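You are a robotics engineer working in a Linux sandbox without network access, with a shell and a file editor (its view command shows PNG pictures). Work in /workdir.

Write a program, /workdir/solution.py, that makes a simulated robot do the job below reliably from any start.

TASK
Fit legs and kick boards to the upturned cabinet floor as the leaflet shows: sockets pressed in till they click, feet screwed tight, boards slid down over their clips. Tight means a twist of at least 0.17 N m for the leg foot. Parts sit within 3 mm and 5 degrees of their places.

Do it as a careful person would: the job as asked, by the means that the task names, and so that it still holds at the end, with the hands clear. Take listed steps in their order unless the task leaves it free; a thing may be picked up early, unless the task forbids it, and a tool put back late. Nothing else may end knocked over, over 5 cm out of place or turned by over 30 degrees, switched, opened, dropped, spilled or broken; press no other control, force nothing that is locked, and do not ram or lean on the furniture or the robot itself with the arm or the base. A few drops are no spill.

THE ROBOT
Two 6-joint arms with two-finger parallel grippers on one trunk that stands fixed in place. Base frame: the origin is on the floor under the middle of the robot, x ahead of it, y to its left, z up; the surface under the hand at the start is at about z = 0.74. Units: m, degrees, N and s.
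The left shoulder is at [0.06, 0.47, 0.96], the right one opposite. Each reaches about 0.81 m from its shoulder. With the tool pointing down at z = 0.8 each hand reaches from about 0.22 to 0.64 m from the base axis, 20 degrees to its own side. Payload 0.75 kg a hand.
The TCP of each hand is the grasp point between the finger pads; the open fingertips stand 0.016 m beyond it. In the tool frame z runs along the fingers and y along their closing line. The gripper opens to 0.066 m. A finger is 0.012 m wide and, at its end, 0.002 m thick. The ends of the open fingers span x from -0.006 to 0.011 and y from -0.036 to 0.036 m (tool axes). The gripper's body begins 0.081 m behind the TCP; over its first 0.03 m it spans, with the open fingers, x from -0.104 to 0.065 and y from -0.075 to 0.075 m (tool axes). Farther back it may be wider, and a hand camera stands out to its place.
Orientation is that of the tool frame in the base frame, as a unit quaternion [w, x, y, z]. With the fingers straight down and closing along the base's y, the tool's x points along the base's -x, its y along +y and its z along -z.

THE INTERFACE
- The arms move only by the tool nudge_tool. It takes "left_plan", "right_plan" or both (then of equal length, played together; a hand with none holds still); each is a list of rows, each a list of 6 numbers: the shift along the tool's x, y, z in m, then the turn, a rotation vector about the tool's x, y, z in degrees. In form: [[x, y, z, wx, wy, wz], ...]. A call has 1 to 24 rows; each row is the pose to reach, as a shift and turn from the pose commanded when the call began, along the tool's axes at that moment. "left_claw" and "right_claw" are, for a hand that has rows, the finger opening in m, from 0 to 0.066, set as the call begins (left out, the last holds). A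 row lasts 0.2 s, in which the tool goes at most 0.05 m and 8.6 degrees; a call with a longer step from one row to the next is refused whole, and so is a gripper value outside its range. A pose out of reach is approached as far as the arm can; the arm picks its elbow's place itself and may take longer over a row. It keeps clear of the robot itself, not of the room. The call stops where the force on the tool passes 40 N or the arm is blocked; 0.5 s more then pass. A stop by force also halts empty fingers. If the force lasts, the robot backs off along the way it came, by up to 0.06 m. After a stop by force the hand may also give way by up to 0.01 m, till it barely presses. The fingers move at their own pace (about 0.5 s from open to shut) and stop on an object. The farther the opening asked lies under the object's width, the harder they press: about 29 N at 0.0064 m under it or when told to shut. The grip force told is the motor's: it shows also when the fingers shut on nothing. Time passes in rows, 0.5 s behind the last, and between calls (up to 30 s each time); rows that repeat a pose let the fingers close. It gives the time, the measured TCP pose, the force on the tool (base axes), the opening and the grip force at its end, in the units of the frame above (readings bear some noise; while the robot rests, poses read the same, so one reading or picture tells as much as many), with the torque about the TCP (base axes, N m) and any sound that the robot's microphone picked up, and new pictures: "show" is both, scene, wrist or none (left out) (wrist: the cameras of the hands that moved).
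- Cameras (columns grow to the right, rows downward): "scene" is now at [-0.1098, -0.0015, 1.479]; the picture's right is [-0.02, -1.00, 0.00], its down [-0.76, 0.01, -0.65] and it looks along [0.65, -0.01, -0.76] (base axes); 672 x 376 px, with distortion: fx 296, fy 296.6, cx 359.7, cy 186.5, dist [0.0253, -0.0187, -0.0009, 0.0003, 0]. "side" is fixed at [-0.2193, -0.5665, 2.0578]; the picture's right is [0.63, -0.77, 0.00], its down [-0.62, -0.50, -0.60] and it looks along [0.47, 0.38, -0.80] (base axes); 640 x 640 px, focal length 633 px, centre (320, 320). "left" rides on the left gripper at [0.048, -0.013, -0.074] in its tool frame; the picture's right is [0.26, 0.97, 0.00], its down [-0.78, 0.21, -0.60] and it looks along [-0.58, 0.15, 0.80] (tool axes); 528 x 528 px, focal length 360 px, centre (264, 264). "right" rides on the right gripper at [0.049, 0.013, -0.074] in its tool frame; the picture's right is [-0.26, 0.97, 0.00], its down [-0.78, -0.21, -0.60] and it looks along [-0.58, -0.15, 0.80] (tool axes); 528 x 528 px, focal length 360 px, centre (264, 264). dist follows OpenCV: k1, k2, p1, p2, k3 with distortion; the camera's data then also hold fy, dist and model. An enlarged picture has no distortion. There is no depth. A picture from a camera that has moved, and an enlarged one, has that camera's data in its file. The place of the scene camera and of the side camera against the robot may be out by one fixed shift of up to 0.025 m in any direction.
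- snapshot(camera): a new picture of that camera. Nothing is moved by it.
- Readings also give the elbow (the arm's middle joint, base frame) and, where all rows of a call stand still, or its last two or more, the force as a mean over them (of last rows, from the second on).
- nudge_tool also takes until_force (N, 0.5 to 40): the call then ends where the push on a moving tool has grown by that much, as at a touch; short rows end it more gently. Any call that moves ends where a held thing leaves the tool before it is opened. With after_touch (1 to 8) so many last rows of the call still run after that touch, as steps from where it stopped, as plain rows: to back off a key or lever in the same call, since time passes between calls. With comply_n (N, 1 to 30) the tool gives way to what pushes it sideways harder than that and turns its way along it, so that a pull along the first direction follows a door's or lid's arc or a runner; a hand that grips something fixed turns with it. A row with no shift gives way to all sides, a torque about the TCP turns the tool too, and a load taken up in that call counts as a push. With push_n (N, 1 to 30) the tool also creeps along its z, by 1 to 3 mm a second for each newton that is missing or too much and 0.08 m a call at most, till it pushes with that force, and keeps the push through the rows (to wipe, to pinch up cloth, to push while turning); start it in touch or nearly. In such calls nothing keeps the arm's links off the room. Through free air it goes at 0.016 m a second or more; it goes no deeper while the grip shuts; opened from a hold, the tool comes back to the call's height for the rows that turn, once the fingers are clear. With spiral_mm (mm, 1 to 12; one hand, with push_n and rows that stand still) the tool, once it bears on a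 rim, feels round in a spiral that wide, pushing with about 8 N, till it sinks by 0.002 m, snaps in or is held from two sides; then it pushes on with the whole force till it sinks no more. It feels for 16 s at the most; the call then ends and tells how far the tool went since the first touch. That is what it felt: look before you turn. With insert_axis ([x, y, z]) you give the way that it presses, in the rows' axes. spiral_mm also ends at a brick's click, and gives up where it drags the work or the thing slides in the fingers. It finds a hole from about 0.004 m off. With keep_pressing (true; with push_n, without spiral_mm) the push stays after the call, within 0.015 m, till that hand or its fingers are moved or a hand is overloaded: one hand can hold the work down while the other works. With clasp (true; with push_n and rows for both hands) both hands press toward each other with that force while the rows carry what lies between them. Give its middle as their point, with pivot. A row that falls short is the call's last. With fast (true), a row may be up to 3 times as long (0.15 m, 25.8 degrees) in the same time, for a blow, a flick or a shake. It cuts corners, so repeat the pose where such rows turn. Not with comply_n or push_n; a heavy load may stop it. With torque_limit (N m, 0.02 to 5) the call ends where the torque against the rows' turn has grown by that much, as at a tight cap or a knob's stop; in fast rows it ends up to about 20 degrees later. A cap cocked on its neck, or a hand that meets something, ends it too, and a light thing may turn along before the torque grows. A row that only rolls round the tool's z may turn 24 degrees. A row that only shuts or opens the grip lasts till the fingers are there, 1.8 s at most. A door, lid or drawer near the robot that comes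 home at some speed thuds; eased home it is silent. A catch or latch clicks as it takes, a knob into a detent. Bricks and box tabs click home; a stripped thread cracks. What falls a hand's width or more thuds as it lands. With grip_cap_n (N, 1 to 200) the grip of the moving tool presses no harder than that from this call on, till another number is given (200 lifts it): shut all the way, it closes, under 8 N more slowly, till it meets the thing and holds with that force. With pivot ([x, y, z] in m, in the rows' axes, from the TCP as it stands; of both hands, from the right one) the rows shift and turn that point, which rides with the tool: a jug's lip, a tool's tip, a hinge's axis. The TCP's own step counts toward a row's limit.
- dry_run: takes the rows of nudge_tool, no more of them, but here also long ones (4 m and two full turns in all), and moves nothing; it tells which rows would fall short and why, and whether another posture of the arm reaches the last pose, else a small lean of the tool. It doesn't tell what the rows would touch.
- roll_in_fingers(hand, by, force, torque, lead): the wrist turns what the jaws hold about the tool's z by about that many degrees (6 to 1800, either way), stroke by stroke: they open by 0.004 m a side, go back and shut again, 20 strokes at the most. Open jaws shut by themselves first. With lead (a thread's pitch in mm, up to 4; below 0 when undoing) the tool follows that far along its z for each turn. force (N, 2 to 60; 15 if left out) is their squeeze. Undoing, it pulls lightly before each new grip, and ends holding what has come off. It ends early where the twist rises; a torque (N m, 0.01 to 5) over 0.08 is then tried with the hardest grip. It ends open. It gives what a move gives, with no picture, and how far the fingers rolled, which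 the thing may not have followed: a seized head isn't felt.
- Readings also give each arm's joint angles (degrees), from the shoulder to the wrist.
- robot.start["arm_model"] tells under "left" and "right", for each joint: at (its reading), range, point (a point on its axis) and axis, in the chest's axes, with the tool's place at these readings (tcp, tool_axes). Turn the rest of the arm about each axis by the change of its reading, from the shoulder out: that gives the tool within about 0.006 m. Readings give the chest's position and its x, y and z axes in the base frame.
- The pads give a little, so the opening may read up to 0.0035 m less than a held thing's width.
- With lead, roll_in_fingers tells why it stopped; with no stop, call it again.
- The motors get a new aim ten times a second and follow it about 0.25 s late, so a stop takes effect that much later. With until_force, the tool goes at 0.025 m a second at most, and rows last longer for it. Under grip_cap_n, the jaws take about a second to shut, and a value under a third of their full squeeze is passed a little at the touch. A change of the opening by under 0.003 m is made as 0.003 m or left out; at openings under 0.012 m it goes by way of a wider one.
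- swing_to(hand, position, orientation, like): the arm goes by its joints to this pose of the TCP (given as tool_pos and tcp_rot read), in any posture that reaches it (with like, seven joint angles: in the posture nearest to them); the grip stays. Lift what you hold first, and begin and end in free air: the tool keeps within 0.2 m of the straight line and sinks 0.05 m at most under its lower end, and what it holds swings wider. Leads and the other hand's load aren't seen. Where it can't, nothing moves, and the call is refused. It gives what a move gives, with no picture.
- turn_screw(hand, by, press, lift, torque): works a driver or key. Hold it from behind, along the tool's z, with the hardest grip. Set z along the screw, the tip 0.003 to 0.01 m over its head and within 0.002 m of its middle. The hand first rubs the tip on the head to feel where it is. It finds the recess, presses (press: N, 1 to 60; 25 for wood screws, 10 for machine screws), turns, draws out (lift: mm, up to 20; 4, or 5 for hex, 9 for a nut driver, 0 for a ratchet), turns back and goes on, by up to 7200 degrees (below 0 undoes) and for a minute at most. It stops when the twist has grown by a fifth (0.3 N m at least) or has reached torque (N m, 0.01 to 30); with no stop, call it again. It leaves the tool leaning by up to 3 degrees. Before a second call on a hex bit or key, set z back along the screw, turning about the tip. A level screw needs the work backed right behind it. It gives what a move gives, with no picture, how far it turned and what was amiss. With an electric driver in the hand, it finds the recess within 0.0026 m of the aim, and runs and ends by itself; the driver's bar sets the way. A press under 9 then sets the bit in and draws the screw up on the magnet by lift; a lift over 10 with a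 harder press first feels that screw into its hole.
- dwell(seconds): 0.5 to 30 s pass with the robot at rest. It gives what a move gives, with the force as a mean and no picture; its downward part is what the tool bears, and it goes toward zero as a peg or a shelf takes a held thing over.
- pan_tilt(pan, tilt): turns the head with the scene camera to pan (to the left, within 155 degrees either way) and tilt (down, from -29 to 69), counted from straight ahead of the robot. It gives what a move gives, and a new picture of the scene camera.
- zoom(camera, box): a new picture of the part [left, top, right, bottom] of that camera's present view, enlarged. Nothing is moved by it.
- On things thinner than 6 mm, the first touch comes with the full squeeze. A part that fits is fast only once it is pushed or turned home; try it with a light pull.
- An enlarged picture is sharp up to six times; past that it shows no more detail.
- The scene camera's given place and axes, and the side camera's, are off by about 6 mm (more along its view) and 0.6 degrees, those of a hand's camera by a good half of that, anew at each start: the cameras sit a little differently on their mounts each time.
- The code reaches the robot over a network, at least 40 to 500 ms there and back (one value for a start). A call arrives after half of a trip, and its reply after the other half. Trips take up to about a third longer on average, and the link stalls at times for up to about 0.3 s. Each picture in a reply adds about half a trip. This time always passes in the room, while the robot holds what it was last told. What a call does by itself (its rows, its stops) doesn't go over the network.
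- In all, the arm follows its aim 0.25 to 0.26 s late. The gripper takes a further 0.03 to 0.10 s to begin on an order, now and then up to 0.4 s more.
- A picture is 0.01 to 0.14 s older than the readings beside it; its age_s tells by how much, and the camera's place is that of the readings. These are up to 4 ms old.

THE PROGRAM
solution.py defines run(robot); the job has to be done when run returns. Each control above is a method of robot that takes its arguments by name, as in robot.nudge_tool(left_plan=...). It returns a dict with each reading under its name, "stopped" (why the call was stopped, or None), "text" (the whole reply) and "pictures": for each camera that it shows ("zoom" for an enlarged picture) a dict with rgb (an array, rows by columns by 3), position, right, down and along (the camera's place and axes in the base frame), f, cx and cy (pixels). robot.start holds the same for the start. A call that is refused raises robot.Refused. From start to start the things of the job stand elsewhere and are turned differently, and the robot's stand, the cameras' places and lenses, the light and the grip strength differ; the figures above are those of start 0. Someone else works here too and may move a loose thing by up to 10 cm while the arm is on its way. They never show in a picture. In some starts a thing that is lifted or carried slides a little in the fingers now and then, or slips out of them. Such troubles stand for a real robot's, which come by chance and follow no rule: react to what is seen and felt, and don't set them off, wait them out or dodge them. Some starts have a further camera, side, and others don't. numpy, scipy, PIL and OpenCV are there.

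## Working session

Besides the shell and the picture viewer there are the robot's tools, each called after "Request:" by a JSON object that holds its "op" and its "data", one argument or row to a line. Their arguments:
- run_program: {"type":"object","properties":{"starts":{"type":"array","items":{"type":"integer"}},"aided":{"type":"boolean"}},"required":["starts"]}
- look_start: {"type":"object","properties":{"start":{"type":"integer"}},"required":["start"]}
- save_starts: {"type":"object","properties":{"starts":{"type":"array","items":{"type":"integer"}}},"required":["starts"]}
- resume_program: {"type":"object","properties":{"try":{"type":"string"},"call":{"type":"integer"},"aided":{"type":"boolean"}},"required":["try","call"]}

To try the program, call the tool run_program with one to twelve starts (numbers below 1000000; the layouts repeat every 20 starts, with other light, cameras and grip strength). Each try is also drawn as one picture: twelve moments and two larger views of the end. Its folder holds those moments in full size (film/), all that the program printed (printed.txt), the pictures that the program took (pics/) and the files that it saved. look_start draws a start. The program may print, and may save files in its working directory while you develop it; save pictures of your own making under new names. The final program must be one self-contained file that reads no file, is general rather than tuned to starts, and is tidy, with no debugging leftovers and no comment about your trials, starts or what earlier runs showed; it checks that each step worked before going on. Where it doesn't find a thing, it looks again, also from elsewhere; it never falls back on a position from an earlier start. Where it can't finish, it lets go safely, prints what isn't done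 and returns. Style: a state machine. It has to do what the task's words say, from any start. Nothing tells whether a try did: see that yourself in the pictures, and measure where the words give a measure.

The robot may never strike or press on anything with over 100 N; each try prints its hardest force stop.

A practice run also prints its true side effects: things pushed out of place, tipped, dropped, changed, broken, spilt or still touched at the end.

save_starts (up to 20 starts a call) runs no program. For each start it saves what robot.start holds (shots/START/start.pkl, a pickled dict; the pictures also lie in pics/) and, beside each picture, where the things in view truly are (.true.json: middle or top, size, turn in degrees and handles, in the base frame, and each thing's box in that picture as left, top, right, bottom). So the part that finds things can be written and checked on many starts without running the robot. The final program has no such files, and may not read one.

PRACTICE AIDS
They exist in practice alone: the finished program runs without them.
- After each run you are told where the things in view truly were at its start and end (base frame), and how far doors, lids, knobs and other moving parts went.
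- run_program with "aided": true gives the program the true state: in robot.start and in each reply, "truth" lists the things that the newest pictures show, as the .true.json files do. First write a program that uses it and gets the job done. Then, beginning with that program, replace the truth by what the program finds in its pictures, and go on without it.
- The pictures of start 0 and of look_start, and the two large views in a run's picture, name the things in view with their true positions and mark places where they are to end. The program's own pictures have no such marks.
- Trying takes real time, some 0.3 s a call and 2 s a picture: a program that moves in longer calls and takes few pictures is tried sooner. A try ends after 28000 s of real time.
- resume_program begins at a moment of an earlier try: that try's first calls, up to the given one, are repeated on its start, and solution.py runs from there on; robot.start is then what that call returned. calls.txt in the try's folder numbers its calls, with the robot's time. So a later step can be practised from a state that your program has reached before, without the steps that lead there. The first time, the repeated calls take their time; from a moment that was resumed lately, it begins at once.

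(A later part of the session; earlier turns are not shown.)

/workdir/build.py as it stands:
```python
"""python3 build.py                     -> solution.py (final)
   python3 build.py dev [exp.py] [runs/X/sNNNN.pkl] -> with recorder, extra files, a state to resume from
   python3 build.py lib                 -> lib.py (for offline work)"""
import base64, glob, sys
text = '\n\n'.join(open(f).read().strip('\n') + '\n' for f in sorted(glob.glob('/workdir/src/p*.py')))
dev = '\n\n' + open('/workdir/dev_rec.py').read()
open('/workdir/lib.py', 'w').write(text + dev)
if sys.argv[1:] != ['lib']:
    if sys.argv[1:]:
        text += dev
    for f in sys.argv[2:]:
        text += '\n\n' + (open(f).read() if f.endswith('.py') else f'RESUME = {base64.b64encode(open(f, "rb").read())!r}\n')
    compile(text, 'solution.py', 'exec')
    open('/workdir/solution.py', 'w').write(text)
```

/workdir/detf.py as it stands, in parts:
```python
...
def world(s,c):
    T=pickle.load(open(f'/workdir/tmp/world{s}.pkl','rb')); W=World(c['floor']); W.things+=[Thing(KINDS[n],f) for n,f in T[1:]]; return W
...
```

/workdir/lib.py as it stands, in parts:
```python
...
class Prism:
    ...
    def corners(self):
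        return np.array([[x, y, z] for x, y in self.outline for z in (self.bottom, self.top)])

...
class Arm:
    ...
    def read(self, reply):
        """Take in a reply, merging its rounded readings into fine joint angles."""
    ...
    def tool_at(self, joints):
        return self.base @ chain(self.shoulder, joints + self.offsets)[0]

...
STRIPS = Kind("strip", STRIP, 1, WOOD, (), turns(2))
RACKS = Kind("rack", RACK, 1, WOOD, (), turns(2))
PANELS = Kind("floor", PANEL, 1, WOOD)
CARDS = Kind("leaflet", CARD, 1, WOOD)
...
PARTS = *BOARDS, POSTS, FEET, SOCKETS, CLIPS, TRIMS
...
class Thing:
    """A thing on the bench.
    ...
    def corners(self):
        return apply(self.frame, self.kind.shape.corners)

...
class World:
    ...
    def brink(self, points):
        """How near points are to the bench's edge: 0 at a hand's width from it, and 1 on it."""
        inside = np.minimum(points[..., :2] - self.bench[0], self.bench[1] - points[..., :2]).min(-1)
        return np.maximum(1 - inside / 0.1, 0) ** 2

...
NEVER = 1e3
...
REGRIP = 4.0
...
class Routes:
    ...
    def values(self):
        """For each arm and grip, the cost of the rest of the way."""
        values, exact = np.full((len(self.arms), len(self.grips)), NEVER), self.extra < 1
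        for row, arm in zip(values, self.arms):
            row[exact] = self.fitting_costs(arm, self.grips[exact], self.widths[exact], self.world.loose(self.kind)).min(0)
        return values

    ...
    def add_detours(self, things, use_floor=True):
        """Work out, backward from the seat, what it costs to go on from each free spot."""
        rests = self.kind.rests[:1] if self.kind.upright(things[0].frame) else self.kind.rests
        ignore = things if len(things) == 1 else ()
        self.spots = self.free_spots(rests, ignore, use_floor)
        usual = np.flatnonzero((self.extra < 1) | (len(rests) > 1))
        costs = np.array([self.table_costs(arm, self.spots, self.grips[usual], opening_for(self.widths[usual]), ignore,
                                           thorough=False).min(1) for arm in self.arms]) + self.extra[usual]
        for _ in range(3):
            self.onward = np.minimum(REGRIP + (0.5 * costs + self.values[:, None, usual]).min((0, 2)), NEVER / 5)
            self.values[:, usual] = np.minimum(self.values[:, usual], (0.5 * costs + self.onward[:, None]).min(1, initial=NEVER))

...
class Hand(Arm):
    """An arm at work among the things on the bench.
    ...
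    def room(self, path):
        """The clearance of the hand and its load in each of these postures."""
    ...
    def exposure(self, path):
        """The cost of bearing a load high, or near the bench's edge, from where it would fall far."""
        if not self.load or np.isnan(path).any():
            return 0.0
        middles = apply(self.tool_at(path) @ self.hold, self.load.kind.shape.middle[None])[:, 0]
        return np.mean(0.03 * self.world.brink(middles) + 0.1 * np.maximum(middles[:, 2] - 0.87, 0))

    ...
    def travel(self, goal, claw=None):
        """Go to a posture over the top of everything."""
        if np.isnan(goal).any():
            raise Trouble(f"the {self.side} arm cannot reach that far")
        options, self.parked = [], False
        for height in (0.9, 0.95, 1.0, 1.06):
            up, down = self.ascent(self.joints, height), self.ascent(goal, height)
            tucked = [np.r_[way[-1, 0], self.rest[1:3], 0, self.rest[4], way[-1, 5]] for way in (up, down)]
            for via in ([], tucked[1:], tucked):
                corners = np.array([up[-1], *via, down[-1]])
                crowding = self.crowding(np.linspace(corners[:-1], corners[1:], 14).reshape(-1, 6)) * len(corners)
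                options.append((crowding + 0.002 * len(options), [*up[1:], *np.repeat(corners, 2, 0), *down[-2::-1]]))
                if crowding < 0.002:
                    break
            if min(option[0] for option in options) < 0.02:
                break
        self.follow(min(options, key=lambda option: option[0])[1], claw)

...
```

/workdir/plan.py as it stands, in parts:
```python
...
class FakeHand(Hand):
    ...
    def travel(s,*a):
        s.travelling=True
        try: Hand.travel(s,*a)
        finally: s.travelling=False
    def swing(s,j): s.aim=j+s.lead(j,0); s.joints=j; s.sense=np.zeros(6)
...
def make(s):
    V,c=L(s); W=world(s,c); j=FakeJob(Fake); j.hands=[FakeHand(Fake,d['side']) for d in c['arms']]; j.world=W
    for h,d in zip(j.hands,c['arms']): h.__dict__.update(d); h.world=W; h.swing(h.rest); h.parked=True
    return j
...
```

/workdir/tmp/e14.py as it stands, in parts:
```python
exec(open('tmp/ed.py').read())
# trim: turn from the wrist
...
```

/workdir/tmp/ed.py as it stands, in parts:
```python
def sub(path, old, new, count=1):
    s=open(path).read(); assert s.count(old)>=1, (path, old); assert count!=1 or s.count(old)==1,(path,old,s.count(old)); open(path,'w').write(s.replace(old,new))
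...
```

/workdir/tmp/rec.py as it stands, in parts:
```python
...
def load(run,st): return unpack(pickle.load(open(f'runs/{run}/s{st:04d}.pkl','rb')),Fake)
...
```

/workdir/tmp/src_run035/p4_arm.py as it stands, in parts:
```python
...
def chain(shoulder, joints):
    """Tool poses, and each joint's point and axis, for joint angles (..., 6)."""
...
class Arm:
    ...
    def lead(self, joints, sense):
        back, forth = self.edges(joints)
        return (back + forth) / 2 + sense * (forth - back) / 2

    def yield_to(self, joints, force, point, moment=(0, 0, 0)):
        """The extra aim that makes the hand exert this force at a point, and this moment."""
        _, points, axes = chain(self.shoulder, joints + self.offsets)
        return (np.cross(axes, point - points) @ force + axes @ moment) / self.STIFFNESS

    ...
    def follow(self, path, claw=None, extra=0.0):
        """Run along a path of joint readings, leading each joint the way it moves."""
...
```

```bash
cd /workdir && cat src/p4_arm.py; cat tmp/carry.py; cat tmp/cplot.py; cat par.sh; cat plan.py
```

```text
# ---------------------------------------------------------------- arms

UPPER_ARM = np.array([0.06, 0.0, 0.30])
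FOREARM = 0.30
HAND_LENGTH = 0.1997
FLANGE = axis_turn(1, np.pi / 2)
JOINT_LOW = np.array([-170, -98, 19, -170, 7, -170]) * DEG
JOINT_HIGH = np.array([170, 69.3, 152, 170, 123, 170]) * DEG
SLACK = np.array([2, 2, 6, 2, 2, 2]) * DEG
OPEN = 0.066


def chain(shoulder, joints):
    """Tool poses, and each joint's point and axis, for joint angles (..., 6)."""
    joints = np.asarray(joints, float)
    links = (None, None, UPPER_ARM, np.array([FOREARM, 0, 0]), None, None)
    point = np.broadcast_to(shoulder, joints.shape[:-1] + (3,))
    frame, points, axes = np.eye(3), [], []
    for k, axis in enumerate((2, 1, 1, 0, 1, 0)):
        if links[k] is not None:
            point = point + frame @ links[k]
        frame = frame @ axis_turn(axis, joints[..., k] - (np.pi / 2 if k == 2 else 0))
        points.append(point)
        axes.append(frame[..., axis])
    tool = np.zeros(joints.shape[:-1] + (4, 4))
    tool[..., :3, :3] = frame @ FLANGE
    tool[..., :3, 3] = point + HAND_LENGTH * frame[..., 0]
    tool[..., 3, 3] = 1
    return tool, np.stack(points, -2), np.stack(axes, -2)


def joints_for(shoulder, tool):
    """Elbow-up joint angles for tool poses (..., 4, 4); NaN where out of reach."""
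    wrist = tool[..., :3, 3] - HAND_LENGTH * tool[..., :3, 2] - shoulder
    upper, crank = np.linalg.norm(UPPER_ARM), np.arctan2(UPPER_ARM[0], UPPER_ARM[2])
    cosine = ((wrist ** 2).sum(-1) - upper ** 2 - FOREARM ** 2) / (2 * upper * FOREARM)
    bend = np.arccos(np.where(abs(cosine) < 1, cosine, np.nan))
    waist = np.arctan2(wrist[..., 1], wrist[..., 0])
    lift = (np.arctan2(np.hypot(wrist[..., 0], wrist[..., 1]), wrist[..., 2]) - crank
            - np.arctan2(FOREARM * np.sin(bend), upper + FOREARM * cosine))
    forearm = axis_turn(2, waist) @ axis_turn(1, lift + bend + crank - np.pi / 2)
    rest = np.swapaxes(forearm, -1, -2) @ tool[..., :3, :3] @ FLANGE.T
    return np.stack([waist, lift, bend + crank,
                     np.arctan2(rest[..., 1, 0], -rest[..., 2, 0]),
                     np.arccos(np.clip(rest[..., 0, 0], -1, 1)),
                     np.arctan2(rest[..., 0, 1], rest[..., 0, 2])], -1)


class Arm:
    """One arm: calibrated kinematics, and control that makes up for sag and friction."""

    STIFFNESS = np.array([200.0, 280.0, 235.0, 47.0, 125.0, 35.0])
    TOLERANCE = np.array([0.025, 0.03, 0.04, 0.07, 0.06, 0.12]) * DEG

    def __init__(self, robot, side):
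        self.robot, self.side = robot, side
        self.sign = 1 if side == "left" else -1
        self.mirror = np.array([-self.sign, 1, 1, -self.sign, 1, -self.sign])
        start = robot.start
        self.shoulder = np.array(start["arm_model"][side]["point"][1]) + [0, 0, 0.96]
        self.offsets, self.base, self.heard = np.zeros(6), np.eye(4), ""
        self.read(start)
        self.given_mount = inverse(self.tool) @ camera_pose(start["pictures"][side])
        self.mount = self.given_mount
        self.lens = start["pictures"][side]
        self.aim = self.wanted = self.joints.copy()
        self.sense = np.zeros(6)
        self.rest = self.solve(shift(0.25, 0.55 * self.sign, 1.05) @ TOOL_DOWN)

    def read_tool(self, reply):
        return quaternion_pose(reply[self.side + "_tool_pos"], reply[self.side + "_tcp_rot"])

    def read(self, reply):
        """Take in a reply, merging its rounded readings into fine joint angles."""
        rough = np.delete(reply[self.side + "_joint angles"], 2) * DEG * self.mirror
        tool, points, axes = chain(self.shoulder, rough)
        told = self.read_tool(reply)
        elbow_rate = np.cross(axes, points[2] - points).T * [1, 1, 0, 0, 0, 0]
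        rates = np.r_[np.cross(axes, tool[:3, 3] - points).T, elbow_rate, axes.T, np.eye(6)]
        errors = np.r_[told[:3, 3] - tool[:3, 3], reply[self.side + "_elbow"] - points[2],
                       pose_step(told @ inverse(tool))[3:], np.zeros(6)]
        weights = np.repeat([7.0, 3.5, 1.0, 1.0, 1.0], 3)
        self.joints = rough + np.linalg.lstsq(rates * weights[:, None], errors * weights)[0]
        self.force = np.array(reply[self.side + "_ft_force"])
        self.moment = np.array(reply[self.side + "_moment"])
        self.opening = reply[self.side + "_finger_gap"]
        self.heard += reply.get("heard", "")

    def tool_at(self, joints):
        return self.base @ chain(self.shoulder, joints + self.offsets)[0]

    @property
    def tool(self):
        return self.tool_at(self.joints)

    def look(self, points=None, margin=10 * MM):
        """A picture from the hand's camera, whole or enlarged about these points."""
        if points is None:
            picture = self.robot.snapshot(camera=self.side)["pictures"][self.side]
        else:
            box = self.view_from(self.tool, self.opening).box(points, margin)
            picture = self.robot.zoom(camera=self.side, box=box)["pictures"]["zoom"]
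        joints = joints_for(self.shoulder, camera_pose(picture) @ inverse(self.given_mount))
        if abs(joints - self.joints).max() < 3 * DEG:
            self.joints = joints
        return self.view_from(self.tool, self.opening, picture)

    def view_from(self, tool, opening, picture=None):
        """The camera's view past the fingers; a narrow gap between them is kept open to their very faces."""
        view = View(picture or self.lens, tool @ self.mount)
        view.screens = [(fingers(round(max(opening, 0.02), 3)), tool, 2.5 * MM)]
        return view

    def solve(self, tool, slack=0.0):
        """Joint readings that put the tool truly at these poses; NaN where none do."""
        joints = joints_for(self.shoulder, inverse(self.base) @ tool) - self.offsets
        within = ((joints > JOINT_LOW - slack) & (joints < JOINT_HIGH + slack)).all(-1, keepdims=True)
        return np.where(within, joints, np.nan)

    def gravity(self, joints):
        tool, points, axes = chain(self.shoulder, joints)
        masses = ((0.8, 0.3 * points[1] + 0.7 * points[2], 2), (0.7, (points[2] + points[3]) / 2, 3),
                  (0.9, points[3] + tool[:3, :3] @ [-0.015, 0, 0.09], 6))
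        torque = np.zeros(6)
        for mass, centre, count in masses:
            torque[:count] += (np.cross(centre - points, -9.81 * mass * UP) * axes).sum(1)[:count]
        return torque

    def edges(self, joints):
        """How far the aim must lead each joint to move it backward, and forward."""
        torque = self.gravity(joints)
        sag = -np.array([0, 0.16, 0.14, 0.65, 0.55, 0]) * torque
        friction = np.array([0.24, 0.14, 0.5, 0.18, 0.2, 0.3]) + [0, 0.08, 0, 0, 0, 0] * abs(torque)
        return np.array([sag - friction, sag + friction]) * DEG

    def lead(self, joints, sense):
        back, forth = self.edges(joints)
        return (back + forth) / 2 + sense * (forth - back) / 2

    def yield_to(self, joints, force, point, moment=(0, 0, 0)):
        """The extra aim that makes the hand exert this force at a point, and this moment."""
        _, points, axes = chain(self.shoulder, joints + self.offsets)
        return (np.cross(axes, point - points) @ force + axes @ moment) / self.STIFFNESS

    def swing(self, joints):
        """Go to these joints by the robot's own planner, which also resets the aim."""
        aim = joints + self.lead(joints, 0)
        tool = chain(self.shoulder, aim)[0]
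        reply = self.robot.swing_to(
            hand=self.side, position=tool[:3, 3].tolist(),
            orientation=np.roll(Rotation.from_matrix(tool[:3, :3]).as_quat(), 1).tolist(),
            like=np.insert(aim * self.mirror / DEG, 2, 0).tolist())
        self.aim, self.sense = aim, np.zeros(6)
        self.read(reply)

    def rows_to(self, aims, pace):
        """Split a path of joint aims into steps that a row can take."""
        rows, last = [], self.aim
        for aim in aims:
            for count in itertools.count(1):
                between = np.linspace(last, aim, count + 1)
                tools = chain(self.shoulder, between)[0]
                steps = pose_step(inverse(tools[:-1]) @ tools[1:])
                if np.linalg.norm(steps.reshape(-1, 2, 3) / [[0.046], [7.4 * DEG]], axis=2).max() < pace:
                    break
            rows += list(between[1:])
            last = aim
        return np.array(rows)

    def send(self, aims, claw=None, **options):
        """Play joint aims as rows of the tool's motion."""
        rows, self.wanted = self.rows_to(aims, 3 if options.get("fast") else 1), aims[-1]
        if claw is not None:
            options[self.side + "_claw"] = float(np.clip(claw, 0, OPEN))
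        while len(rows):
            steps = pose_step(inverse(chain(self.shoulder, self.aim)[0]) @ chain(self.shoulder, rows[:24])[0])
            steps[:, 3:] /= DEG
            count = np.argmax(np.r_[np.linalg.norm(steps[:, 3:], axis=1) > 100, True])
            reply = self.robot.nudge_tool(**{self.side + "_plan": steps[:count].tolist()}, **options)
            self.aim, rows = rows[count - 1], rows[count:]
            self.read(reply)
            if reply["stopped"] or "out of reach" in reply["text"] and abs(self.aim - self.joints).max() > 4 * DEG:
                self.aim = self.joints + self.lead(self.joints, 0)
                raise Trouble(f"the {self.side} arm was {reply['stopped'] or 'kept from its aim'}")

    def follow(self, path, claw=None, extra=0.0):
        """Run along a path of joint readings, leading each joint the way it moves."""
        aims, last = [], self.joints
        for joints in path:
            moving = abs(joints - last) > self.TOLERANCE
            self.sense = np.where(moving, np.sign(joints - last), self.sense)
            last = np.where(moving, joints, last)
            aims.append(joints + self.lead(joints, self.sense) + extra)
        self.send(aims, claw)
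import sys; sys.path.insert(0,'/workdir')
from plan import *
T=[]; real=FakeHand.send
def send(s,aims,claw=None,**k):
    if s.load and s.travelling:
        rows=s.rows_to(aims,1); fr=s.tool_at(rows-np.array([s.lead(r,0) for r in rows]))@s.hold
        T.append((s.load.kind.name,s.side,apply(fr,s.load.kind.shape.middle[None])[:,0]))
    real(s,aims,claw,**k)
FakeHand.send=send
for s in map(int,sys.argv[1:]):
    T.clear(); LOG.clear(); t0=time.time(); j=make(s); j.run(j.choose); pickle.dump((T,j.world.bench,j.world.floor),open(f'tmp/carry{s}.pkl','wb'))
    P=np.concatenate([t[2] for t in T]); e=P[:,0]-j.world.bench[0,0]
    print(s,f'{time.time()-t0:.0f}s n={j.fetches} rows {len(P)} off {np.mean(e<0):.2f} <5cm {np.mean(e<.05):.2f} <10cm {np.mean(e<.1):.2f} z',np.percentile(P[:,2],[10,50,90]),' '.join(LOG),flush=True)
import pickle,sys,cv2,numpy as np
ims=[]
for s in sys.argv[1:]:
    T,b,fl=pickle.load(open(f'tmp/carry{s}.pkl','rb')); I=np.full((400,800,3),255,np.uint8)
    px=lambda p:(int(400-p[1]*560),int(400-(p[0]-.1)*560))
    cv2.rectangle(I,px(b[0]),px(b[1]),(0,0,0),1); cv2.rectangle(I,px(fl[:2,3]+[-.155,-.15]),px(fl[:2,3]+[.115,.15]),(0,150,200),1)
    for n,side,P in T:
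        for a,c in zip(P,P[1:]):
            h=np.clip((a[2]-.8)/.25,0,1); cv2.line(I,px(a),px(c),(int(255*(1-h)),120*(side=='left'),int(255*h)),1,cv2.LINE_AA)
        cv2.circle(I,px(P[0]),3,(0,160,0),-1); cv2.putText(I,n[:2],px(P[0]),0,.35,(0,0,0),1)
    ims.append(I)
cv2.imwrite('tmp/s.png',np.vstack(ims))
#!/bin/bash
# par.sh script.py args... : runs the script on two halves of the args
export OMP_NUM_THREADS=1 OPENBLAS_NUM_THREADS=1
s=$1; shift; a=(); b=(); i=0
for x in "$@"; do if (( i % 2 )); then b+=($x); else a+=($x); fi; i=$((i+1)); done
python3 $s "${a[@]}" > tmp/o1 2>&1 & python3 $s "${b[@]}" > tmp/o2 2>&1; wait; cat tmp/o1 tmp/o2
"""offline kinematic run of the whole Job with perfect perception"""
from det import *
import lib, traceback
class Fake:
    start=pickle.load(open('/workdir/shots/0/start.pkl','rb'))
    class Refused(Exception): pass
LOG=[]
class FakeHand(Hand):
    pad=0; rows=0; calls=0; rise=0
    def send(s,aims,claw=None,**k):
        rows=s.rows_to(aims,3 if k.get('fast') else 1); FakeHand.rows+=len(rows); FakeHand.calls+=1+len(rows)//24
        s.aim=aims[-1]; q=s.aim-s.lead(s.aim,s.sense); s.joints=s.aim-s.lead(q,s.sense)
        if claw is not None: s.opening=max(min(claw,OPEN),s.pad)
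    def follow(s,path,claw=None,extra=0.):
        if len(path)>8 and s.travelling:
            c=np.array([s.joints,*path]); p=np.linspace(c[:-1],c[1:],6).reshape(-1,6); r=s.room(p).min()
            if r<2*MM: LOG.append(f'[room {r*1e3:.0f}]')
        Hand.follow(s,path,claw,extra)
    travelling=False
    def travel(s,*a):
        s.travelling=True
        try: Hand.travel(s,*a)
        finally: s.travelling=False
    def swing(s,j): s.aim=j+s.lead(j,0); s.joints=j; s.sense=np.zeros(6)
    def sight(s,t): pass
    def take(s,p):
        s.pad=p.width-.6*MM; Hand.take(s,p); s.pad=0
    def measure_load(s): s.load.frame=s.tool@s.hold
    def reseat(s,p): LOG.append(f'reseat-{p.thing.kind.name[:2]}{p.arm.side[0]}{tilt_of(p.thing.frame@p.approach):.0f}c{p.cost:.1f}w{p.width*1e3:.0f}o{p.opening*1e3:.0f}'); Hand.reseat(s,p)
    def check_load(s): pass
    def measure_guide(s,g,m): return np.eye(4)
    def clicked(s): return True
    def yield_to(s,*a,**k): return 0
    def set_down(s,f): LOG.append('down'); Hand.set_down(s,f)
    def gauge(s,t,*a):
        h=s.world.home(t.seat)
        if t.kind is FEET: t.frame=raised(h,max(t.frame[2,3]-h[2,3]-s.rise,0)); s.rise=0
        elif s.tamped: t.frame=h
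        s.tamped=False
        return t.frame[2,3]-h[2,3]
    tamped=False
    def tamp(s,t,tool): LOG.append(f'tamp{s.side[0]}{tilt_of(tool):.0f}'); s.tamped=True; Hand.tamp(s,t,tool)
    def turn_wheel(s,tools,sq):
        Hand.turn_wheel(s,tools,sq); s.rise+=len(tools)*5/360*PITCH; return .4 if sq>10 else .1
    def screw(s,f,sw): LOG.append(f'sw{s.side[0]}{len(sw)*5}/{tilt_of(sw[0]):.0f}'); Hand.screw(s,f,sw)
class FakeJob(Job):
    def check(s):
        s.fumbles=0
        for b in s.world.all(*BOARDS,TRIMS):
            if b.seat and b.fast and b.tries<1+(b.kind is TRIMS): b.askew=True
        s.clear_for(); return s.choose if s.setbacks<8 else None
    def survey(s): return None
    def fetch(s):
        p=s.pick; n=SEATS.index(s.routes.seat)
        if p.cost>4 or n>15 or s.routes.world is not s.world: LOG.append(f'{p.thing.kind.name[:2]}{n}{p.arm.side[0]}{tilt_of(p.thing.frame@p.approach):.0f}c{p.cost:.0f}')
        else: LOG.append(p.arm.side[0])
        return Job.fetch(s)
def said(*a):
    LOG.append('<<'+str(a[0])+'>>')
    if sys.exc_info()[1] is not None and not isinstance(sys.exc_info()[1],Trouble): LOG.append(traceback.format_exc())
lib.print=said; lib.by_bore=lambda f,*a:f
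def make(s):
    V,c=L(s); W=world(s,c); j=FakeJob(Fake); j.hands=[FakeHand(Fake,d['side']) for d in c['arms']]; j.world=W
    for h,d in zip(j.hands,c['arms']): h.__dict__.update(d); h.world=W; h.swing(h.rest); h.parked=True
    return j
if __name__=='__main__':
    for s in map(int,sys.argv[1:]):
        LOG.clear(); FakeHand.rows=FakeHand.calls=0; t0=time.time(); j=make(s); j.run(j.choose)
        import resource; print(s,f'{time.time()-t0:.0f}s mem={resource.getrusage(0).ru_maxrss>>10} n={j.fetches} rows={FakeHand.rows} calls={FakeHand.calls}',' '.join(LOG),flush=True)
```

```bash
cd /workdir && cat tmp/ed.py && cat > tmp/e15.py <<'E'
exec(open('tmp/ed.py').read())
sub(p8,'''        for height in (0.9, 0.95, 1.0, 1.06):
            up, down''','''        for height in (0.9, 0.93, 0.96, 1.0, 1.06):
            up, down''')
sub(p8,'''                crowding = self.crowding(np.linspace(corners[:-1], corners[1:], 14).reshape(-1, 6)) * len(corners)
                options.append((crowding + 0.002 * len(options), [*up[1:], *np.repeat(corners, 2, 0), *down[-2::-1]]))
                if crowding < 0.002:
                    break
''','''                path = np.linspace(corners[:-1], corners[1:], 14).reshape(-1, 6)
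                crowding = self.crowding(path) * len(corners)
                cost = crowding + 3 * (len(via) + 1) * self.exposure(path) + 0.002 * len(options)
                options.append((cost, [*up[1:], *np.repeat(corners, 2, 0), *down[-2::-1]]))
                if crowding < 0.002:
                    break
''')
E
python3 tmp/e15.py && python3 build.py lib && time ./par.sh tmp/carry.py 17 12 && python3 tmp/cplot.py 17 12
```

```text
def sub(path, old, new, count=1):
    s=open(path).read(); assert s.count(old)>=1, (path, old); assert count!=1 or s.count(old)==1,(path,old,s.count(old)); open(path,'w').write(s.replace(old,new))
p1,p2,p3,p4,p5,p6,p7,p8,p9=[f'/workdir/src/{n}.py' for n in ('p1_base','p2_shapes','p3_vision','p4_arm','p5_calib','p6_things','p7_plan','p8_skills','p9_job')]
dev='/workdir/dev_rec.py'
17 104s n=24 rows 684 off 0.00 <5cm 0.06 <10cm 0.13 z [0.84 0.89 0.93] l l down r l l down r r r l l down r l r l down r l down r r swr110/40 r swr335/0 r swr335/0 r swr335/0 lo16r15c0 reseat-lor0c1.0w16o24 sh17r5c0 reseat-shr0c1.0w16o24 co18r10c0 tampr0 reseat-cor5c10.0w21o29 <<All parts are fitted.>>
12 180s n=26 rows 736 off 0.00 <5cm 0.08 <10cm 0.17 z [0.84 0.89 0.94] r r l l down r l l down r l l down r l l down r l down r l down r r swr105/40 r swr335/0 r swr335/0 r swr335/0 lo16r0c0 reseat-lor0c1.0w16o24 sh17r5c0 reseat-shr0c1.0w16o24 co18r20c0 down co18r15c0 tampr0 reseat-cor5c10.0w21o29 <<All parts are fitted.>>
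real	3m0.867s
user	4m29.564s
sys	0m13.357s
```

View /workdir/tmp/s.png

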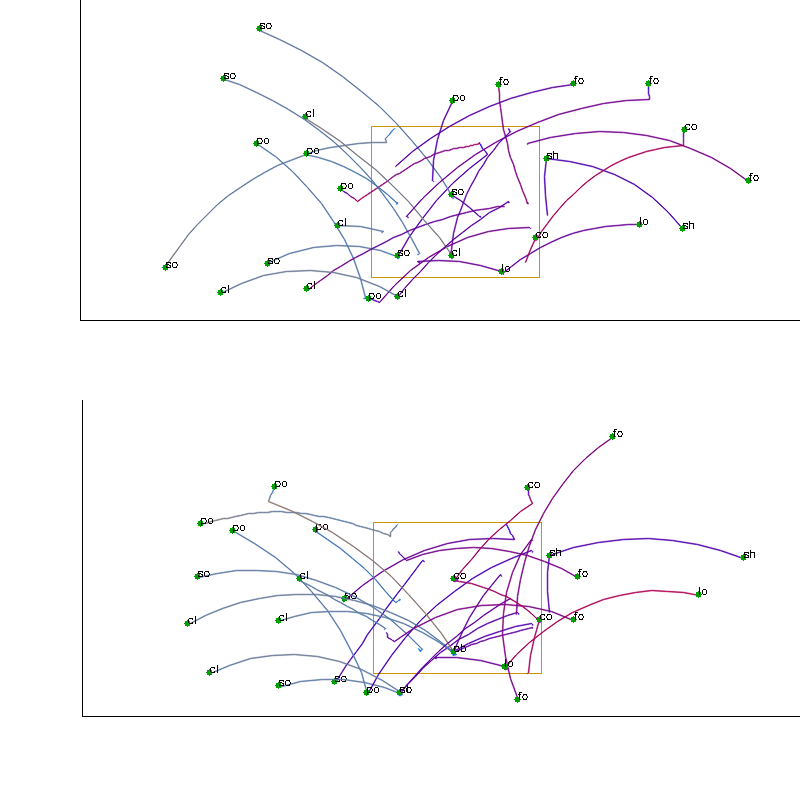

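```bash
cd /workdir; cat > tmp/tclear.py <<'E'
import sys; sys.path.insert(0,'/workdir')
from plan import *
for s in map(int,sys.argv[1:]):
    j=make(s); D=pickle.load(open(f'tmp/trav{s}.pkl','rb')); out=[]
    for d in D:
        h=[h for h in j.hands if h.side==d['side']][0]
        h.swing(d['joints']); h.hold=d['hold']; h.opening=d['opening']; j.world.things=d['things']; h.load=d['load']; j.world.bench=d['bench']
        P=[]
        h.follow=lambda path,claw=None: P.append(np.array([h.joints,*path]))
        t0=time.time(); Hand.travel(h,d['goal']); dt=time.time()-t0
        c=P[0]; p=np.linspace(c[:-1],c[1:],8,axis=1).reshape(-1,6); r=h.room(p); T=h.tool_at(p)
        far=np.minimum(np.linalg.norm(T[:,:3,3]-T[0,:3,3],axis=1),np.linalg.norm(T[:,:3,3]-T[-1,:3,3],axis=1))>.05
        if far.any(): out.append(f"{h.load.kind.name[:2]}{r[far].min()*1e3:.0f}/{T[:,2,3].max():.2f}/{dt:.1f}s")
    print(s,' '.join(out))
E
./par.sh tmp/tclear.py 17 9
```

```text
Traceback (most recent call last):
  File "/workdir/tmp/tclear.py", line 10, in <module>
    t0=time.time(); Hand.travel(h,d['goal']); dt=time.time()-t0
                    ~~~~~~~~~~~^^^^^^^^^^^^^
  File "/workdir/lib.py", line 1870, in travel
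    up, down = self.ascent(self.joints, height), self.ascent(goal, height)
               ~~~~~~~~~~~^^^^^^^^^^^^^^^^^^^^^
  File "/workdir/lib.py", line 1862, in ascent
    return ways[np.argmin([self.crowding(way) + self.exposure(way) + 0.01 * k + 0.3 * stretches[k] for k, way in enumerate(ways)])]
                           ~~~~~~~~~~~~~^^^^^
  File "/workdir/lib.py", line 1841, in crowding
    gaps = self.room(path)
  File "/workdir/lib.py", line 1832, in room
    gaps = arm_clearance(self.world, self, tools, self.opening, [self.load], most=ROOM)
  File "/workdir/lib.py", line 1580, in arm_clearance
    gaps.append(clearance(world, np.concatenate([hand, forearm], 1), ignore, mates, most))
                ~~~~~~~~~^^^^^^^^^^^^^^^^^^^^^^^^^^^^^^^^^^^^^^^^^^^^^^^^^^^^^^^^^^^^^^^^
  File "/workdir/lib.py", line 1559, in clearance
    things = [(thing, thing.corners) for thing in world.things if thing not in ignore]
                      ^^^^^^^^^^^^^
AttributeError: 'tuple' object has no attribute 'corners'
Traceback (most recent call last):
  File "/workdir/tmp/tclear.py", line 10, in <module>
    t0=time.time(); Hand.travel(h,d['goal']); dt=time.time()-t0
                    ~~~~~~~~~~~^^^^^^^^^^^^^
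  File "/workdir/lib.py", line 1870, in travel
    up, down = self.ascent(self.joints, height), self.ascent(goal, height)
               ~~~~~~~~~~~^^^^^^^^^^^^^^^^^^^^^
  File "/workdir/lib.py", line 1862, in ascent
    return ways[np.argmin([self.crowding(way) + self.exposure(way) + 0.01 * k + 0.3 * stretches[k] for k, way in enumerate(ways)])]
                           ~~~~~~~~~~~~~^^^^^
  File "/workdir/lib.py", line 1841, in crowding
    gaps = self.room(path)
  File "/workdir/lib.py", line 1832, in room
    gaps = arm_clearance(self.world, self, tools, self.opening, [self.load], most=ROOM)
  File "/workdir/lib.py", line 1580, in arm_clearance
    gaps.append(clearance(world, np.concatenate([hand, forearm], 1), ignore, mates, most))
                ~~~~~~~~~^^^^^^^^^^^^^^^^^^^^^^^^^^^^^^^^^^^^^^^^^^^^^^^^^^^^^^^^^^^^^^^^
  File "/workdir/lib.py", line 1559, in clearance
    things = [(thing, thing.corners) for thing in world.things if thing not in ignore]
                      ^^^^^^^^^^^^^
AttributeError: 'tuple' object has no attribute 'corners'
```

```bash
cd /workdir && python3 - <<'E'
import pickle
D=pickle.load(open('tmp/trav17.pkl','rb')); d=D[3]
print({k:(type(v).__name__) for k,v in d.items()}); print(d['things'][1]); print(d['load'])
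E
```

```text
{'side': 'str', 'joints': 'ndarray', 'goal': 'ndarray', 'hold': 'ndarray', 'opening': 'float64', 'things': 'list', 'load': 'int', 'bench': 'ndarray'}
('leaflet', array([[ 0.90581238, -0.03305955,  0.42238725,  0.72713386],
       [ 0.02996213,  0.99945338,  0.01397157, -0.16540404],
       [-0.42261826,  0.        ,  0.90630779,  0.74      ],
       [ 0.        ,  0.        ,  0.        ,  1.        ]]), None, 1.0, False)
12
```

```bash
cd /workdir && python3 - <<'E'
s=open('tmp/tclear.py').read()
s=s.replace("j.world.things=d['things']; h.load=d['load'];","K={k.name:k for k in (*PARTS,STRIPS,RACKS,PANELS,CARDS)}; j.world.things=[Thing(K[t[0]],t[1]) for t in d['things']]; j.world.panel=j.world.things[0]; h.load=j.world.things[d['load']];")
open('tmp/tclear.py','w').write(s)
E
./par.sh tmp/tclear.py 17 9
```

```text
17 so40/0.93/0.1s so40/0.91/0.0s so40/0.90/0.1s so39/0.90/0.0s so40/0.90/0.0s so40/0.90/0.0s po40/0.90/0.0s po40/1.00/0.2s po33/0.90/0.0s po40/0.90/0.0s po27/0.94/0.2s cl40/0.90/0.0s cl27/0.93/0.1s cl32/0.93/0.1s cl37/0.90/0.0s cl40/0.92/0.0s cl38/0.90/0.0s fo28/0.91/0.0s fo40/0.93/0.1s fo30/0.93/0.1s fo35/0.96/0.2s lo25/0.93/0.1s lo23/0.93/0.2s sh29/0.91/0.0s co40/1.01/0.2s
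9 so34/0.90/0.1s so40/0.92/0.0s so40/0.90/0.1s so40/0.90/0.0s so40/0.90/0.0s po40/0.90/0.0s po31/0.92/0.0s po40/0.90/0.0s po34/0.90/0.0s po40/1.06/0.2s po40/0.90/0.0s cl40/0.90/0.0s cl39/0.90/0.0s cl31/0.90/0.0s cl29/0.90/0.1s cl29/0.93/0.1s fo40/0.93/0.1s fo28/0.91/0.0s fo30/0.93/0.1s fo37/0.93/0.0s lo32/1.00/0.2s lo27/0.91/0.2s sh23/0.94/0.2s co40/1.00/0.1s
```

```bash
cd /workdir && cat > tmp/e16.py <<'E'
exec(open('tmp/ed.py').read())
sub(p7,'''        for _ in range(3):
            self.onward = np.minimum(REGRIP + (0.5 * costs + self.values[:, None, usual]).min((0, 2)), NEVER / 5)
''','''        regrips = REGRIP + 5 * self.world.brink(self.spots[:, :3, 3])
        for _ in range(3):
            self.onward = np.minimum(regrips + (0.5 * costs + self.values[:, None, usual]).min((0, 2)), NEVER / 5)
''')
sub(p4,'''    def yield_to(self, joints, force, point, moment=(0, 0, 0)):
        """The extra aim that makes the hand exert this force at a point, and this moment."""
        _, points, axes = chain(self.shoulder, joints + self.offsets)
        return (np.cross(axes, point - points) @ force + axes @ moment) / self.STIFFNESS
''','''    def yield_to(self, joints, force, point):
        """The extra aim that makes the hand exert this force at a point."""
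        _, points, axes = chain(self.shoulder, joints + self.offsets)
        return np.cross(axes, point - points) @ force / self.STIFFNESS
''')
sub(p4,'def follow(self, path, claw=None, extra=0.0):','def follow(self, path, claw=None):')
sub(p4,'self.lead(joints, self.sense) + extra)','self.lead(joints, self.sense))')
sub('plan.py','def follow(s,path,claw=None,extra=0.):','def follow(s,path,claw=None):')
sub('plan.py','Hand.follow(s,path,claw,extra)','Hand.follow(s,path,claw)')
E
grep -n "extra\b" src/p4_arm.py src/p5_calib.py dev_rec.py; grep -n "yield_to" src/*.py dev_rec.py; python3 tmp/e16.py && python3 build.py lib && time ./par.sh tmp/carry.py 17 12 && python3 tmp/cplot.py 17 12; cat tmp/r92.py; cat tmp/dtest.py; cat det.py
```

```text
src/p4_arm.py:143:        """The extra aim that makes the hand exert this force at a point, and this moment."""
src/p4_arm.py:188:    def follow(self, path, claw=None, extra=0.0):
src/p4_arm.py:195:            aims.append(joints + self.lead(joints, self.sense) + extra)
dev_rec.py:25:def extra(r): return [l for l in r['text'].split('\n') if not l.startswith(('left_', 'right_', 'chest', 'head', 'time', 'left joints', 'right joints'))]
src/p4_arm.py:142:    def yield_to(self, joints, force, point, moment=(0, 0, 0)):
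src/p8_skills.py:116:        return [one + self.lead(one, self.sense) + self.bias + self.yield_to(one, -force * along, self.tip(frame))
17 106s n=24 rows 701 off 0.00 <5cm 0.01 <10cm 0.10 z [0.84 0.89 0.93] l l down r l l down r r r l l down r l r l down r l down r r swr110/40 r swr335/0 r swr335/0 r swr335/0 lo16r15c0 reseat-lor0c1.0w16o24 sh17r5c0 reseat-shr0c1.0w16o24 co18r10c0 tampr0 reseat-cor5c10.0w21o29 <<All parts are fitted.>>
12 181s n=26 rows 743 off 0.00 <5cm 0.01 <10cm 0.11 z [0.84 0.89 0.94] r r l l down r l l down r l l down r l l down r l down r l down r r swr105/40 r swr335/0 r swr335/0 r swr335/0 lo16r0c0 reseat-lor0c1.0w16o24 sh17r5c0 reseat-shr0c1.0w16o24 co18r20c0 down co18r15c0 tampr0 reseat-cor5c10.0w21o29 <<All parts are fitted.>>
import sys; sys.path.insert(0,'.')
from replay import *
import lib,time
run='035_start92'; job=state(run); w=job.world
w.things=[t for t in w.things if t.kind not in PARTS]
for s in SEATS[:-1]: w.things.append(Thing(s.kind,w.home(s),s,fast=True))
feed(job,run,[1015,1016]); Finder(job.head.overview(w.bench,1,2),w).find_floor(); print(w.floor[:3,3]*1e3)
w.failures.append((job.hands[1],np.eye(4)))
feed(job,run,range(1019,1025)); v=job.head.overview(w.bench,2,3); f=Finder(v,w); t0=time.time(); f.complete(); print(time.time()-t0)
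for t in w.loose(TRIMS): print('head',t.middle*1e3,t.score,t.frame[:3,2])
print('card',mmdeg(w.all(CARDS)[0].frame))
ims=[draw(v,[(t.kind.shape,t.frame) for t in w.loose(TRIMS,CARDS)],1)[:400,800:1500]]
P=pics(run)
for n in (1027,1032,1037,1042,1047,1052,1068,1072,1077,1082):
    p=load_pic(P[n]); h,v=wrist(job,run,n,side='left' if p['position'][1]>0 else 'right')
    w.things=[t for t in w.things if t.kind is not TRIMS]
    f=Finder(v,w); c=sorted(f.candidates(TRIMS,True),key=lambda c:-c[0])[:2]
    print(n,[(round(a,1),(t.middle*1e3).round(),round(t.score,2),t.frame[:3,2].round(2)) for a,t in c])
    ims.append(draw(v,[(TRIM,t.frame) for a,t in c[:1]]+[(CARD,w.all(CARDS)[0].frame)]))
ims[0]=cv2.resize(ims[0],(528,302)); ims[0]=np.r_[ims[0],np.zeros((226,528,3),np.uint8)]
grid(ims,4,'tmp/s.jpg',.68)
import sys; sys.path.insert(0,'/workdir'); sys.path.insert(0,'/workdir/tmp')
import os; os.environ['OMP_NUM_THREADS']=os.environ['OPENBLAS_NUM_THREADS']='1'
from drops import *
import time, multiprocessing as mp
cv2.setNumThreads(1)
def one(d):
    v=unview(d['view']); W=mkworld(d['before']); W.failures=[1]; old=list(W.things); t0=time.time(); K=KINDS[d['kind']]
    counts={k:k.count for k in PARTS}
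    for k in PARTS: k.count=len(W.all(k))+(k is K)
    f=Finder(v,W); f.review(); f.complete()
    for k in PARTS: k.count=counts[k]
    new=[t for t in W.things if t.kind is K and t not in old]
    tr=[np.array(t['centre']) for t in d['truth'] or [] if t['name']==NAME[d['kind']]]
    err=[min([np.linalg.norm(t.middle-c)*1e3 for c in tr],default=-1) for t in new]
    label=f"{d['id']} {d['kind'][:5]} "+' '.join(f'{t.score:.2f} e{e:.0f}' for t,e in zip(new,err))
    return tile(d,v,new,label,new[0].middle if new else [*d['place'][:2],.76],150 if 'board' in d['kind'] else 95 if not new else 60), label+f' {time.time()-t0:.0f}s', (d['id'],pack_things(W.things),[W.things.index(t) for t in new])
HARD='0-083 0-120 0-149 0-187 0-204 0-221 2-083 2-136 2-153 2-210 2-227 3-140 3-161 3-195 5-099 5-155 5-193 5-213 7-118 7-135 7-152 7-187 9-084 9-101 9-138 9-189 11-087 12-084 12-119 12-156 12-217 16-118 18-082 18-137 18-193'.split()
if __name__=='__main__':
    ids=sys.argv[1:] or HARD
    C=[d for d in cases() if d['id'] in ids or ids==['all']]
    with mp.Pool(min(os.cpu_count(),8)) as p: R=p.map(one,C,1)
    print('; '.join(r[1] for r in R)); grid([r[0] for r in R[:42]],7,'tmp/s.jpg',1)
    if len(R)>42: grid([r[0] for r in R[42:]],7,'tmp/o.jpg',1)
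    pickle.dump([r[2] for r in R],open('tmp/dfound.pkl','wb'))
from dv import *
import sys,time
def mosaic(V,c):
    lens=dict(rgb=np.zeros((800,2300,3),np.uint8),f=1000.,cx=1150.,cy=430.); m=View(lens,c['whole'])
    K=lambda v:np.array([[v.focal,0,v.centre[0]],[0,v.focal,v.centre[1]],[0,0,1]])
    for v in V:
        if v.tag=='tile': cv2.warpPerspective(v.rgb,K(m)@m.frame[:3,:3].T@v.frame[:3,:3]@np.linalg.inv(K(v)),(2300,800),m.rgb,cv2.INTER_LINEAR,cv2.BORDER_TRANSPARENT)
    return m
def survey(s):
    V,c=L(s); m=mosaic(V,c); W=World(c['floor']); F=Finder(m,W); F.complete()
    return W,m,F
KINDS={k.name:k for k in PARTS+(STRIPS,RACKS,PANELS,CARDS)}
def world(s,c):
    T=pickle.load(open(f'/workdir/tmp/world{s}.pkl','rb')); W=World(c['floor']); W.things+=[Thing(KINDS[n],f) for n,f in T[1:]]; return W
if __name__=='__main__':
  for s in map(int,sys.argv[1:]):
    t0=time.time(); W,m,F=survey(s); T=truth(s); out=[]
    for th in W.things[2:]:
        same=[true_pose(t)[1] for t in T if KIND[t['name']][0] is th.kind.shape]; e=''
        if same and th.kind is not FEET:
            d,a=min(((np.linalg.norm(apply(f,th.kind.shape.middle[None])[0]-th.middle)/MM,min(gap(f@w,th.frame)[1] for w in th.kind.twins)/DEG) for f in same))
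            if d>11 or a>4: e=f'!!{d:.0f}mm{a:.0f}d'
        if e or th.score<.58 or th.frame[2,2]<.99: out.append(f'{th.kind.name[:2]}{th.score*100:.0f}{e}'+('' if th.frame[2,2]>.99 else 'L'))
    print(s,f'{time.time()-t0:.0f}s',' '.join(out),'MISSING',[k.name for k in PARTS+(STRIPS,RACKS) if W.missing(k)],flush=True)
    cv2.imwrite(f'tmp/det{s}.jpg',draw(m,[(t.kind.shape,t.frame) for t in W.things])[...,::-1])
    pickle.dump([(t.kind.name,t.frame) for t in W.things],open(f'tmp/world{s}.pkl','wb'))
real	3m1.725s
user	4m31.494s
sys	0m14.234s
```

```bash
cd /workdir && time python3 tmp/r92.py
```

```text
[ 481.76 -104.34  758.  ]
7.614777088165283
head [ 693.26 -181.31  754.99] 0.5066715633150656 [-0.79 -0.62  0.  ]
card [ 743.4  -111.37  740.      0.51   25.     -2.28]
1027 [(np.float64(18.4), array([ 383., -188.,  803.]), np.float64(0.33), array([0., 0., 1.])), (0.0, array([ 391., -196.,  803.]), 0.0, array([0., 0., 1.]))]
1032 [(np.float64(95.3), array([ 696., -186.,  762.]), np.float64(0.46), array([ 0.85,  0.48, -0.22])), (np.float64(85.3), array([ 685., -180.,  754.]), np.float64(0.45), array([-0.8, -0.6,  0. ]))]
1037 [(np.float64(190.1), array([ 691., -187.,  754.]), np.float64(0.56), array([0.75, 0.66, 0.  ])), (np.float64(129.2), array([ 702., -177.,  754.]), np.float64(0.51), array([0.74, 0.68, 0.  ]))]
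1042 [(np.float64(59.1), array([ 695., -184.,  754.]), np.float64(0.39), array([0.78, 0.62, 0.  ])), (np.float64(54.8), array([ 685., -191.,  754.]), np.float64(0.45), array([0.8, 0.6, 0. ]))]
1047 [(np.float64(91.9), array([821.,  94., 754.]), np.float64(0.45), array([ 1.  , -0.04,  0.  ])), (np.float64(85.3), array([864.,  93., 754.]), np.float64(0.42), array([ 1.  , -0.04,  0.  ]))]
1052 [(np.float64(137.7), array([ 689., -191.,  759.]), np.float64(0.48), array([0.79, 0.61, 0.01])), (np.float64(136.0), array([ 689., -192.,  759.]), np.float64(0.5), array([0.79, 0.61, 0.02]))]
1068 [(0.0, array([657., 154., 788.]), 0.0, array([-0.1 , -0.5 ,  0.86])), (0.0, array([656., 151., 788.]), 0.0, array([ 0.1 ,  0.49, -0.87]))]
1072 [(np.float64(10.7), array([ 621., -262.,  785.]), np.float64(0.31), array([0., 0., 1.])), (np.float64(10.3), array([ 611., -258.,  785.]), np.float64(0.3), array([0., 0., 1.]))]
1077 [(np.float64(-6.5), array([ 375., -226.,  803.]), np.float64(0.07), array([0., 0., 1.])), (np.float64(-30.5), array([745., -64., 781.]), np.float64(0.17), array([ 0.38,  0.48, -0.79]))]
1082 [(np.float64(8.0), array([ 667., -201.,  755.]), np.float64(0.35), array([-0.75, -0.66,  0.  ])), (0.0, array([ 619., -210.,  754.]), 0.0, array([1.  , 0.09, 0.  ]))]
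real	1m18.058s
user	1m18.097s
sys	0m0.224s
```

View /workdir/tmp/s.jpg

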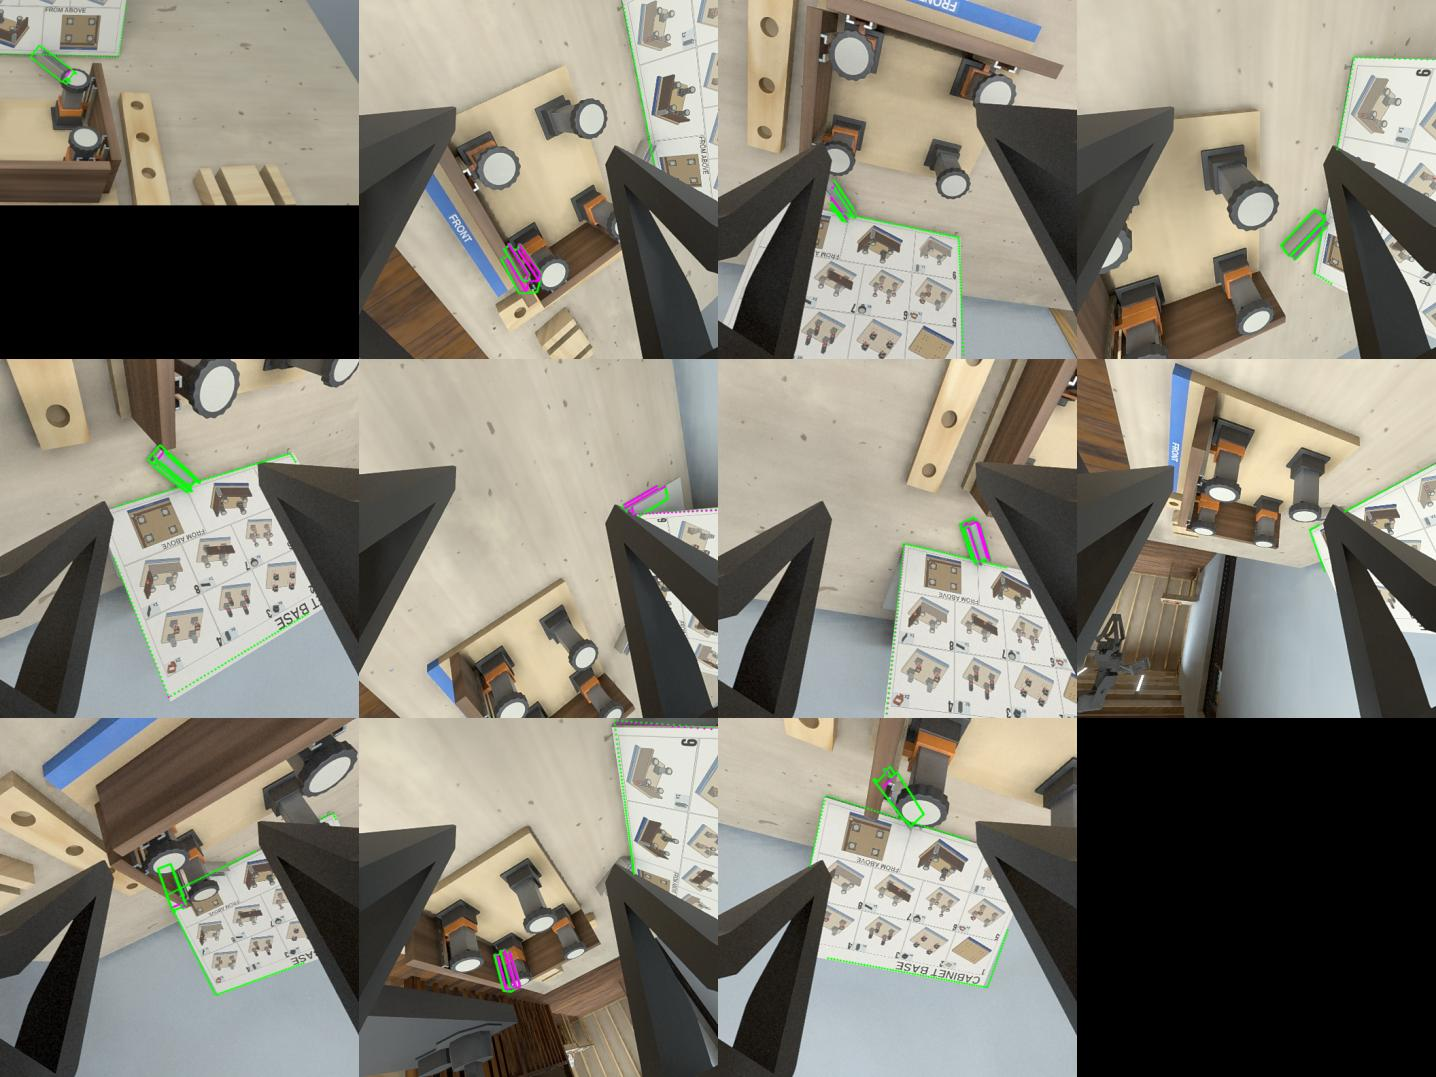

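```bash
cd /workdir && time python3 tmp/dtest.py
```

```text
0-083 short 0.78 e4 11s; 0-120 corne 0.61 e8 7s; 0-149 foot 0.62 e101 5s; 0-187 foot 0.72 e663 6s; 0-204 post 0.62 e369 5s; 0-221 clip 0.49 e12 1s; 2-083 foot 0.62 e3 5s; 2-136 long  0.77 e5 17s; 2-153 short 0.73 e1 29s; 2-210 post 0.64 e15 6s; 2-227 socke 0.41 e7 12s; 3-140 corne 0.76 e14 4s; 3-161 post 0.71 e19 6s; 3-195 foot 0.62 e11 5s; 5-099 socke 0.74 e3 5s; 5-155 long  0.85 e7 17s; 5-193 foot 0.70 e4 5s; 5-213 corne 0.59 e2 7s; 7-118 short 0.48 e4 8s; 7-135 foot 0.61 e4 4s; 7-152 socke 0.66 e2 6s; 7-187 post  3s; 9-084 corne 0.34 e549 11s; 9-101 foot 0.64 e3 4s; 9-138 foot 0.55 e167 3s; 9-189 long  0.72 e3 14s; 11-087 short 0.59 e51 16s; 12-084 short 0.74 e6 14s; 12-119 long  0.46 e42 24s; 12-156 post 0.74 e4 14s; 12-217 corne 0.52 e67 10s; 16-118 long  0.81 e3 17s; 18-082 long  0.72 e10 21s; 18-137 socke 0.70 e7 7s; 18-193 clip 0.67 e8 6s
real	2m49.695s
user	5m33.229s
sys	0m1.630s
```

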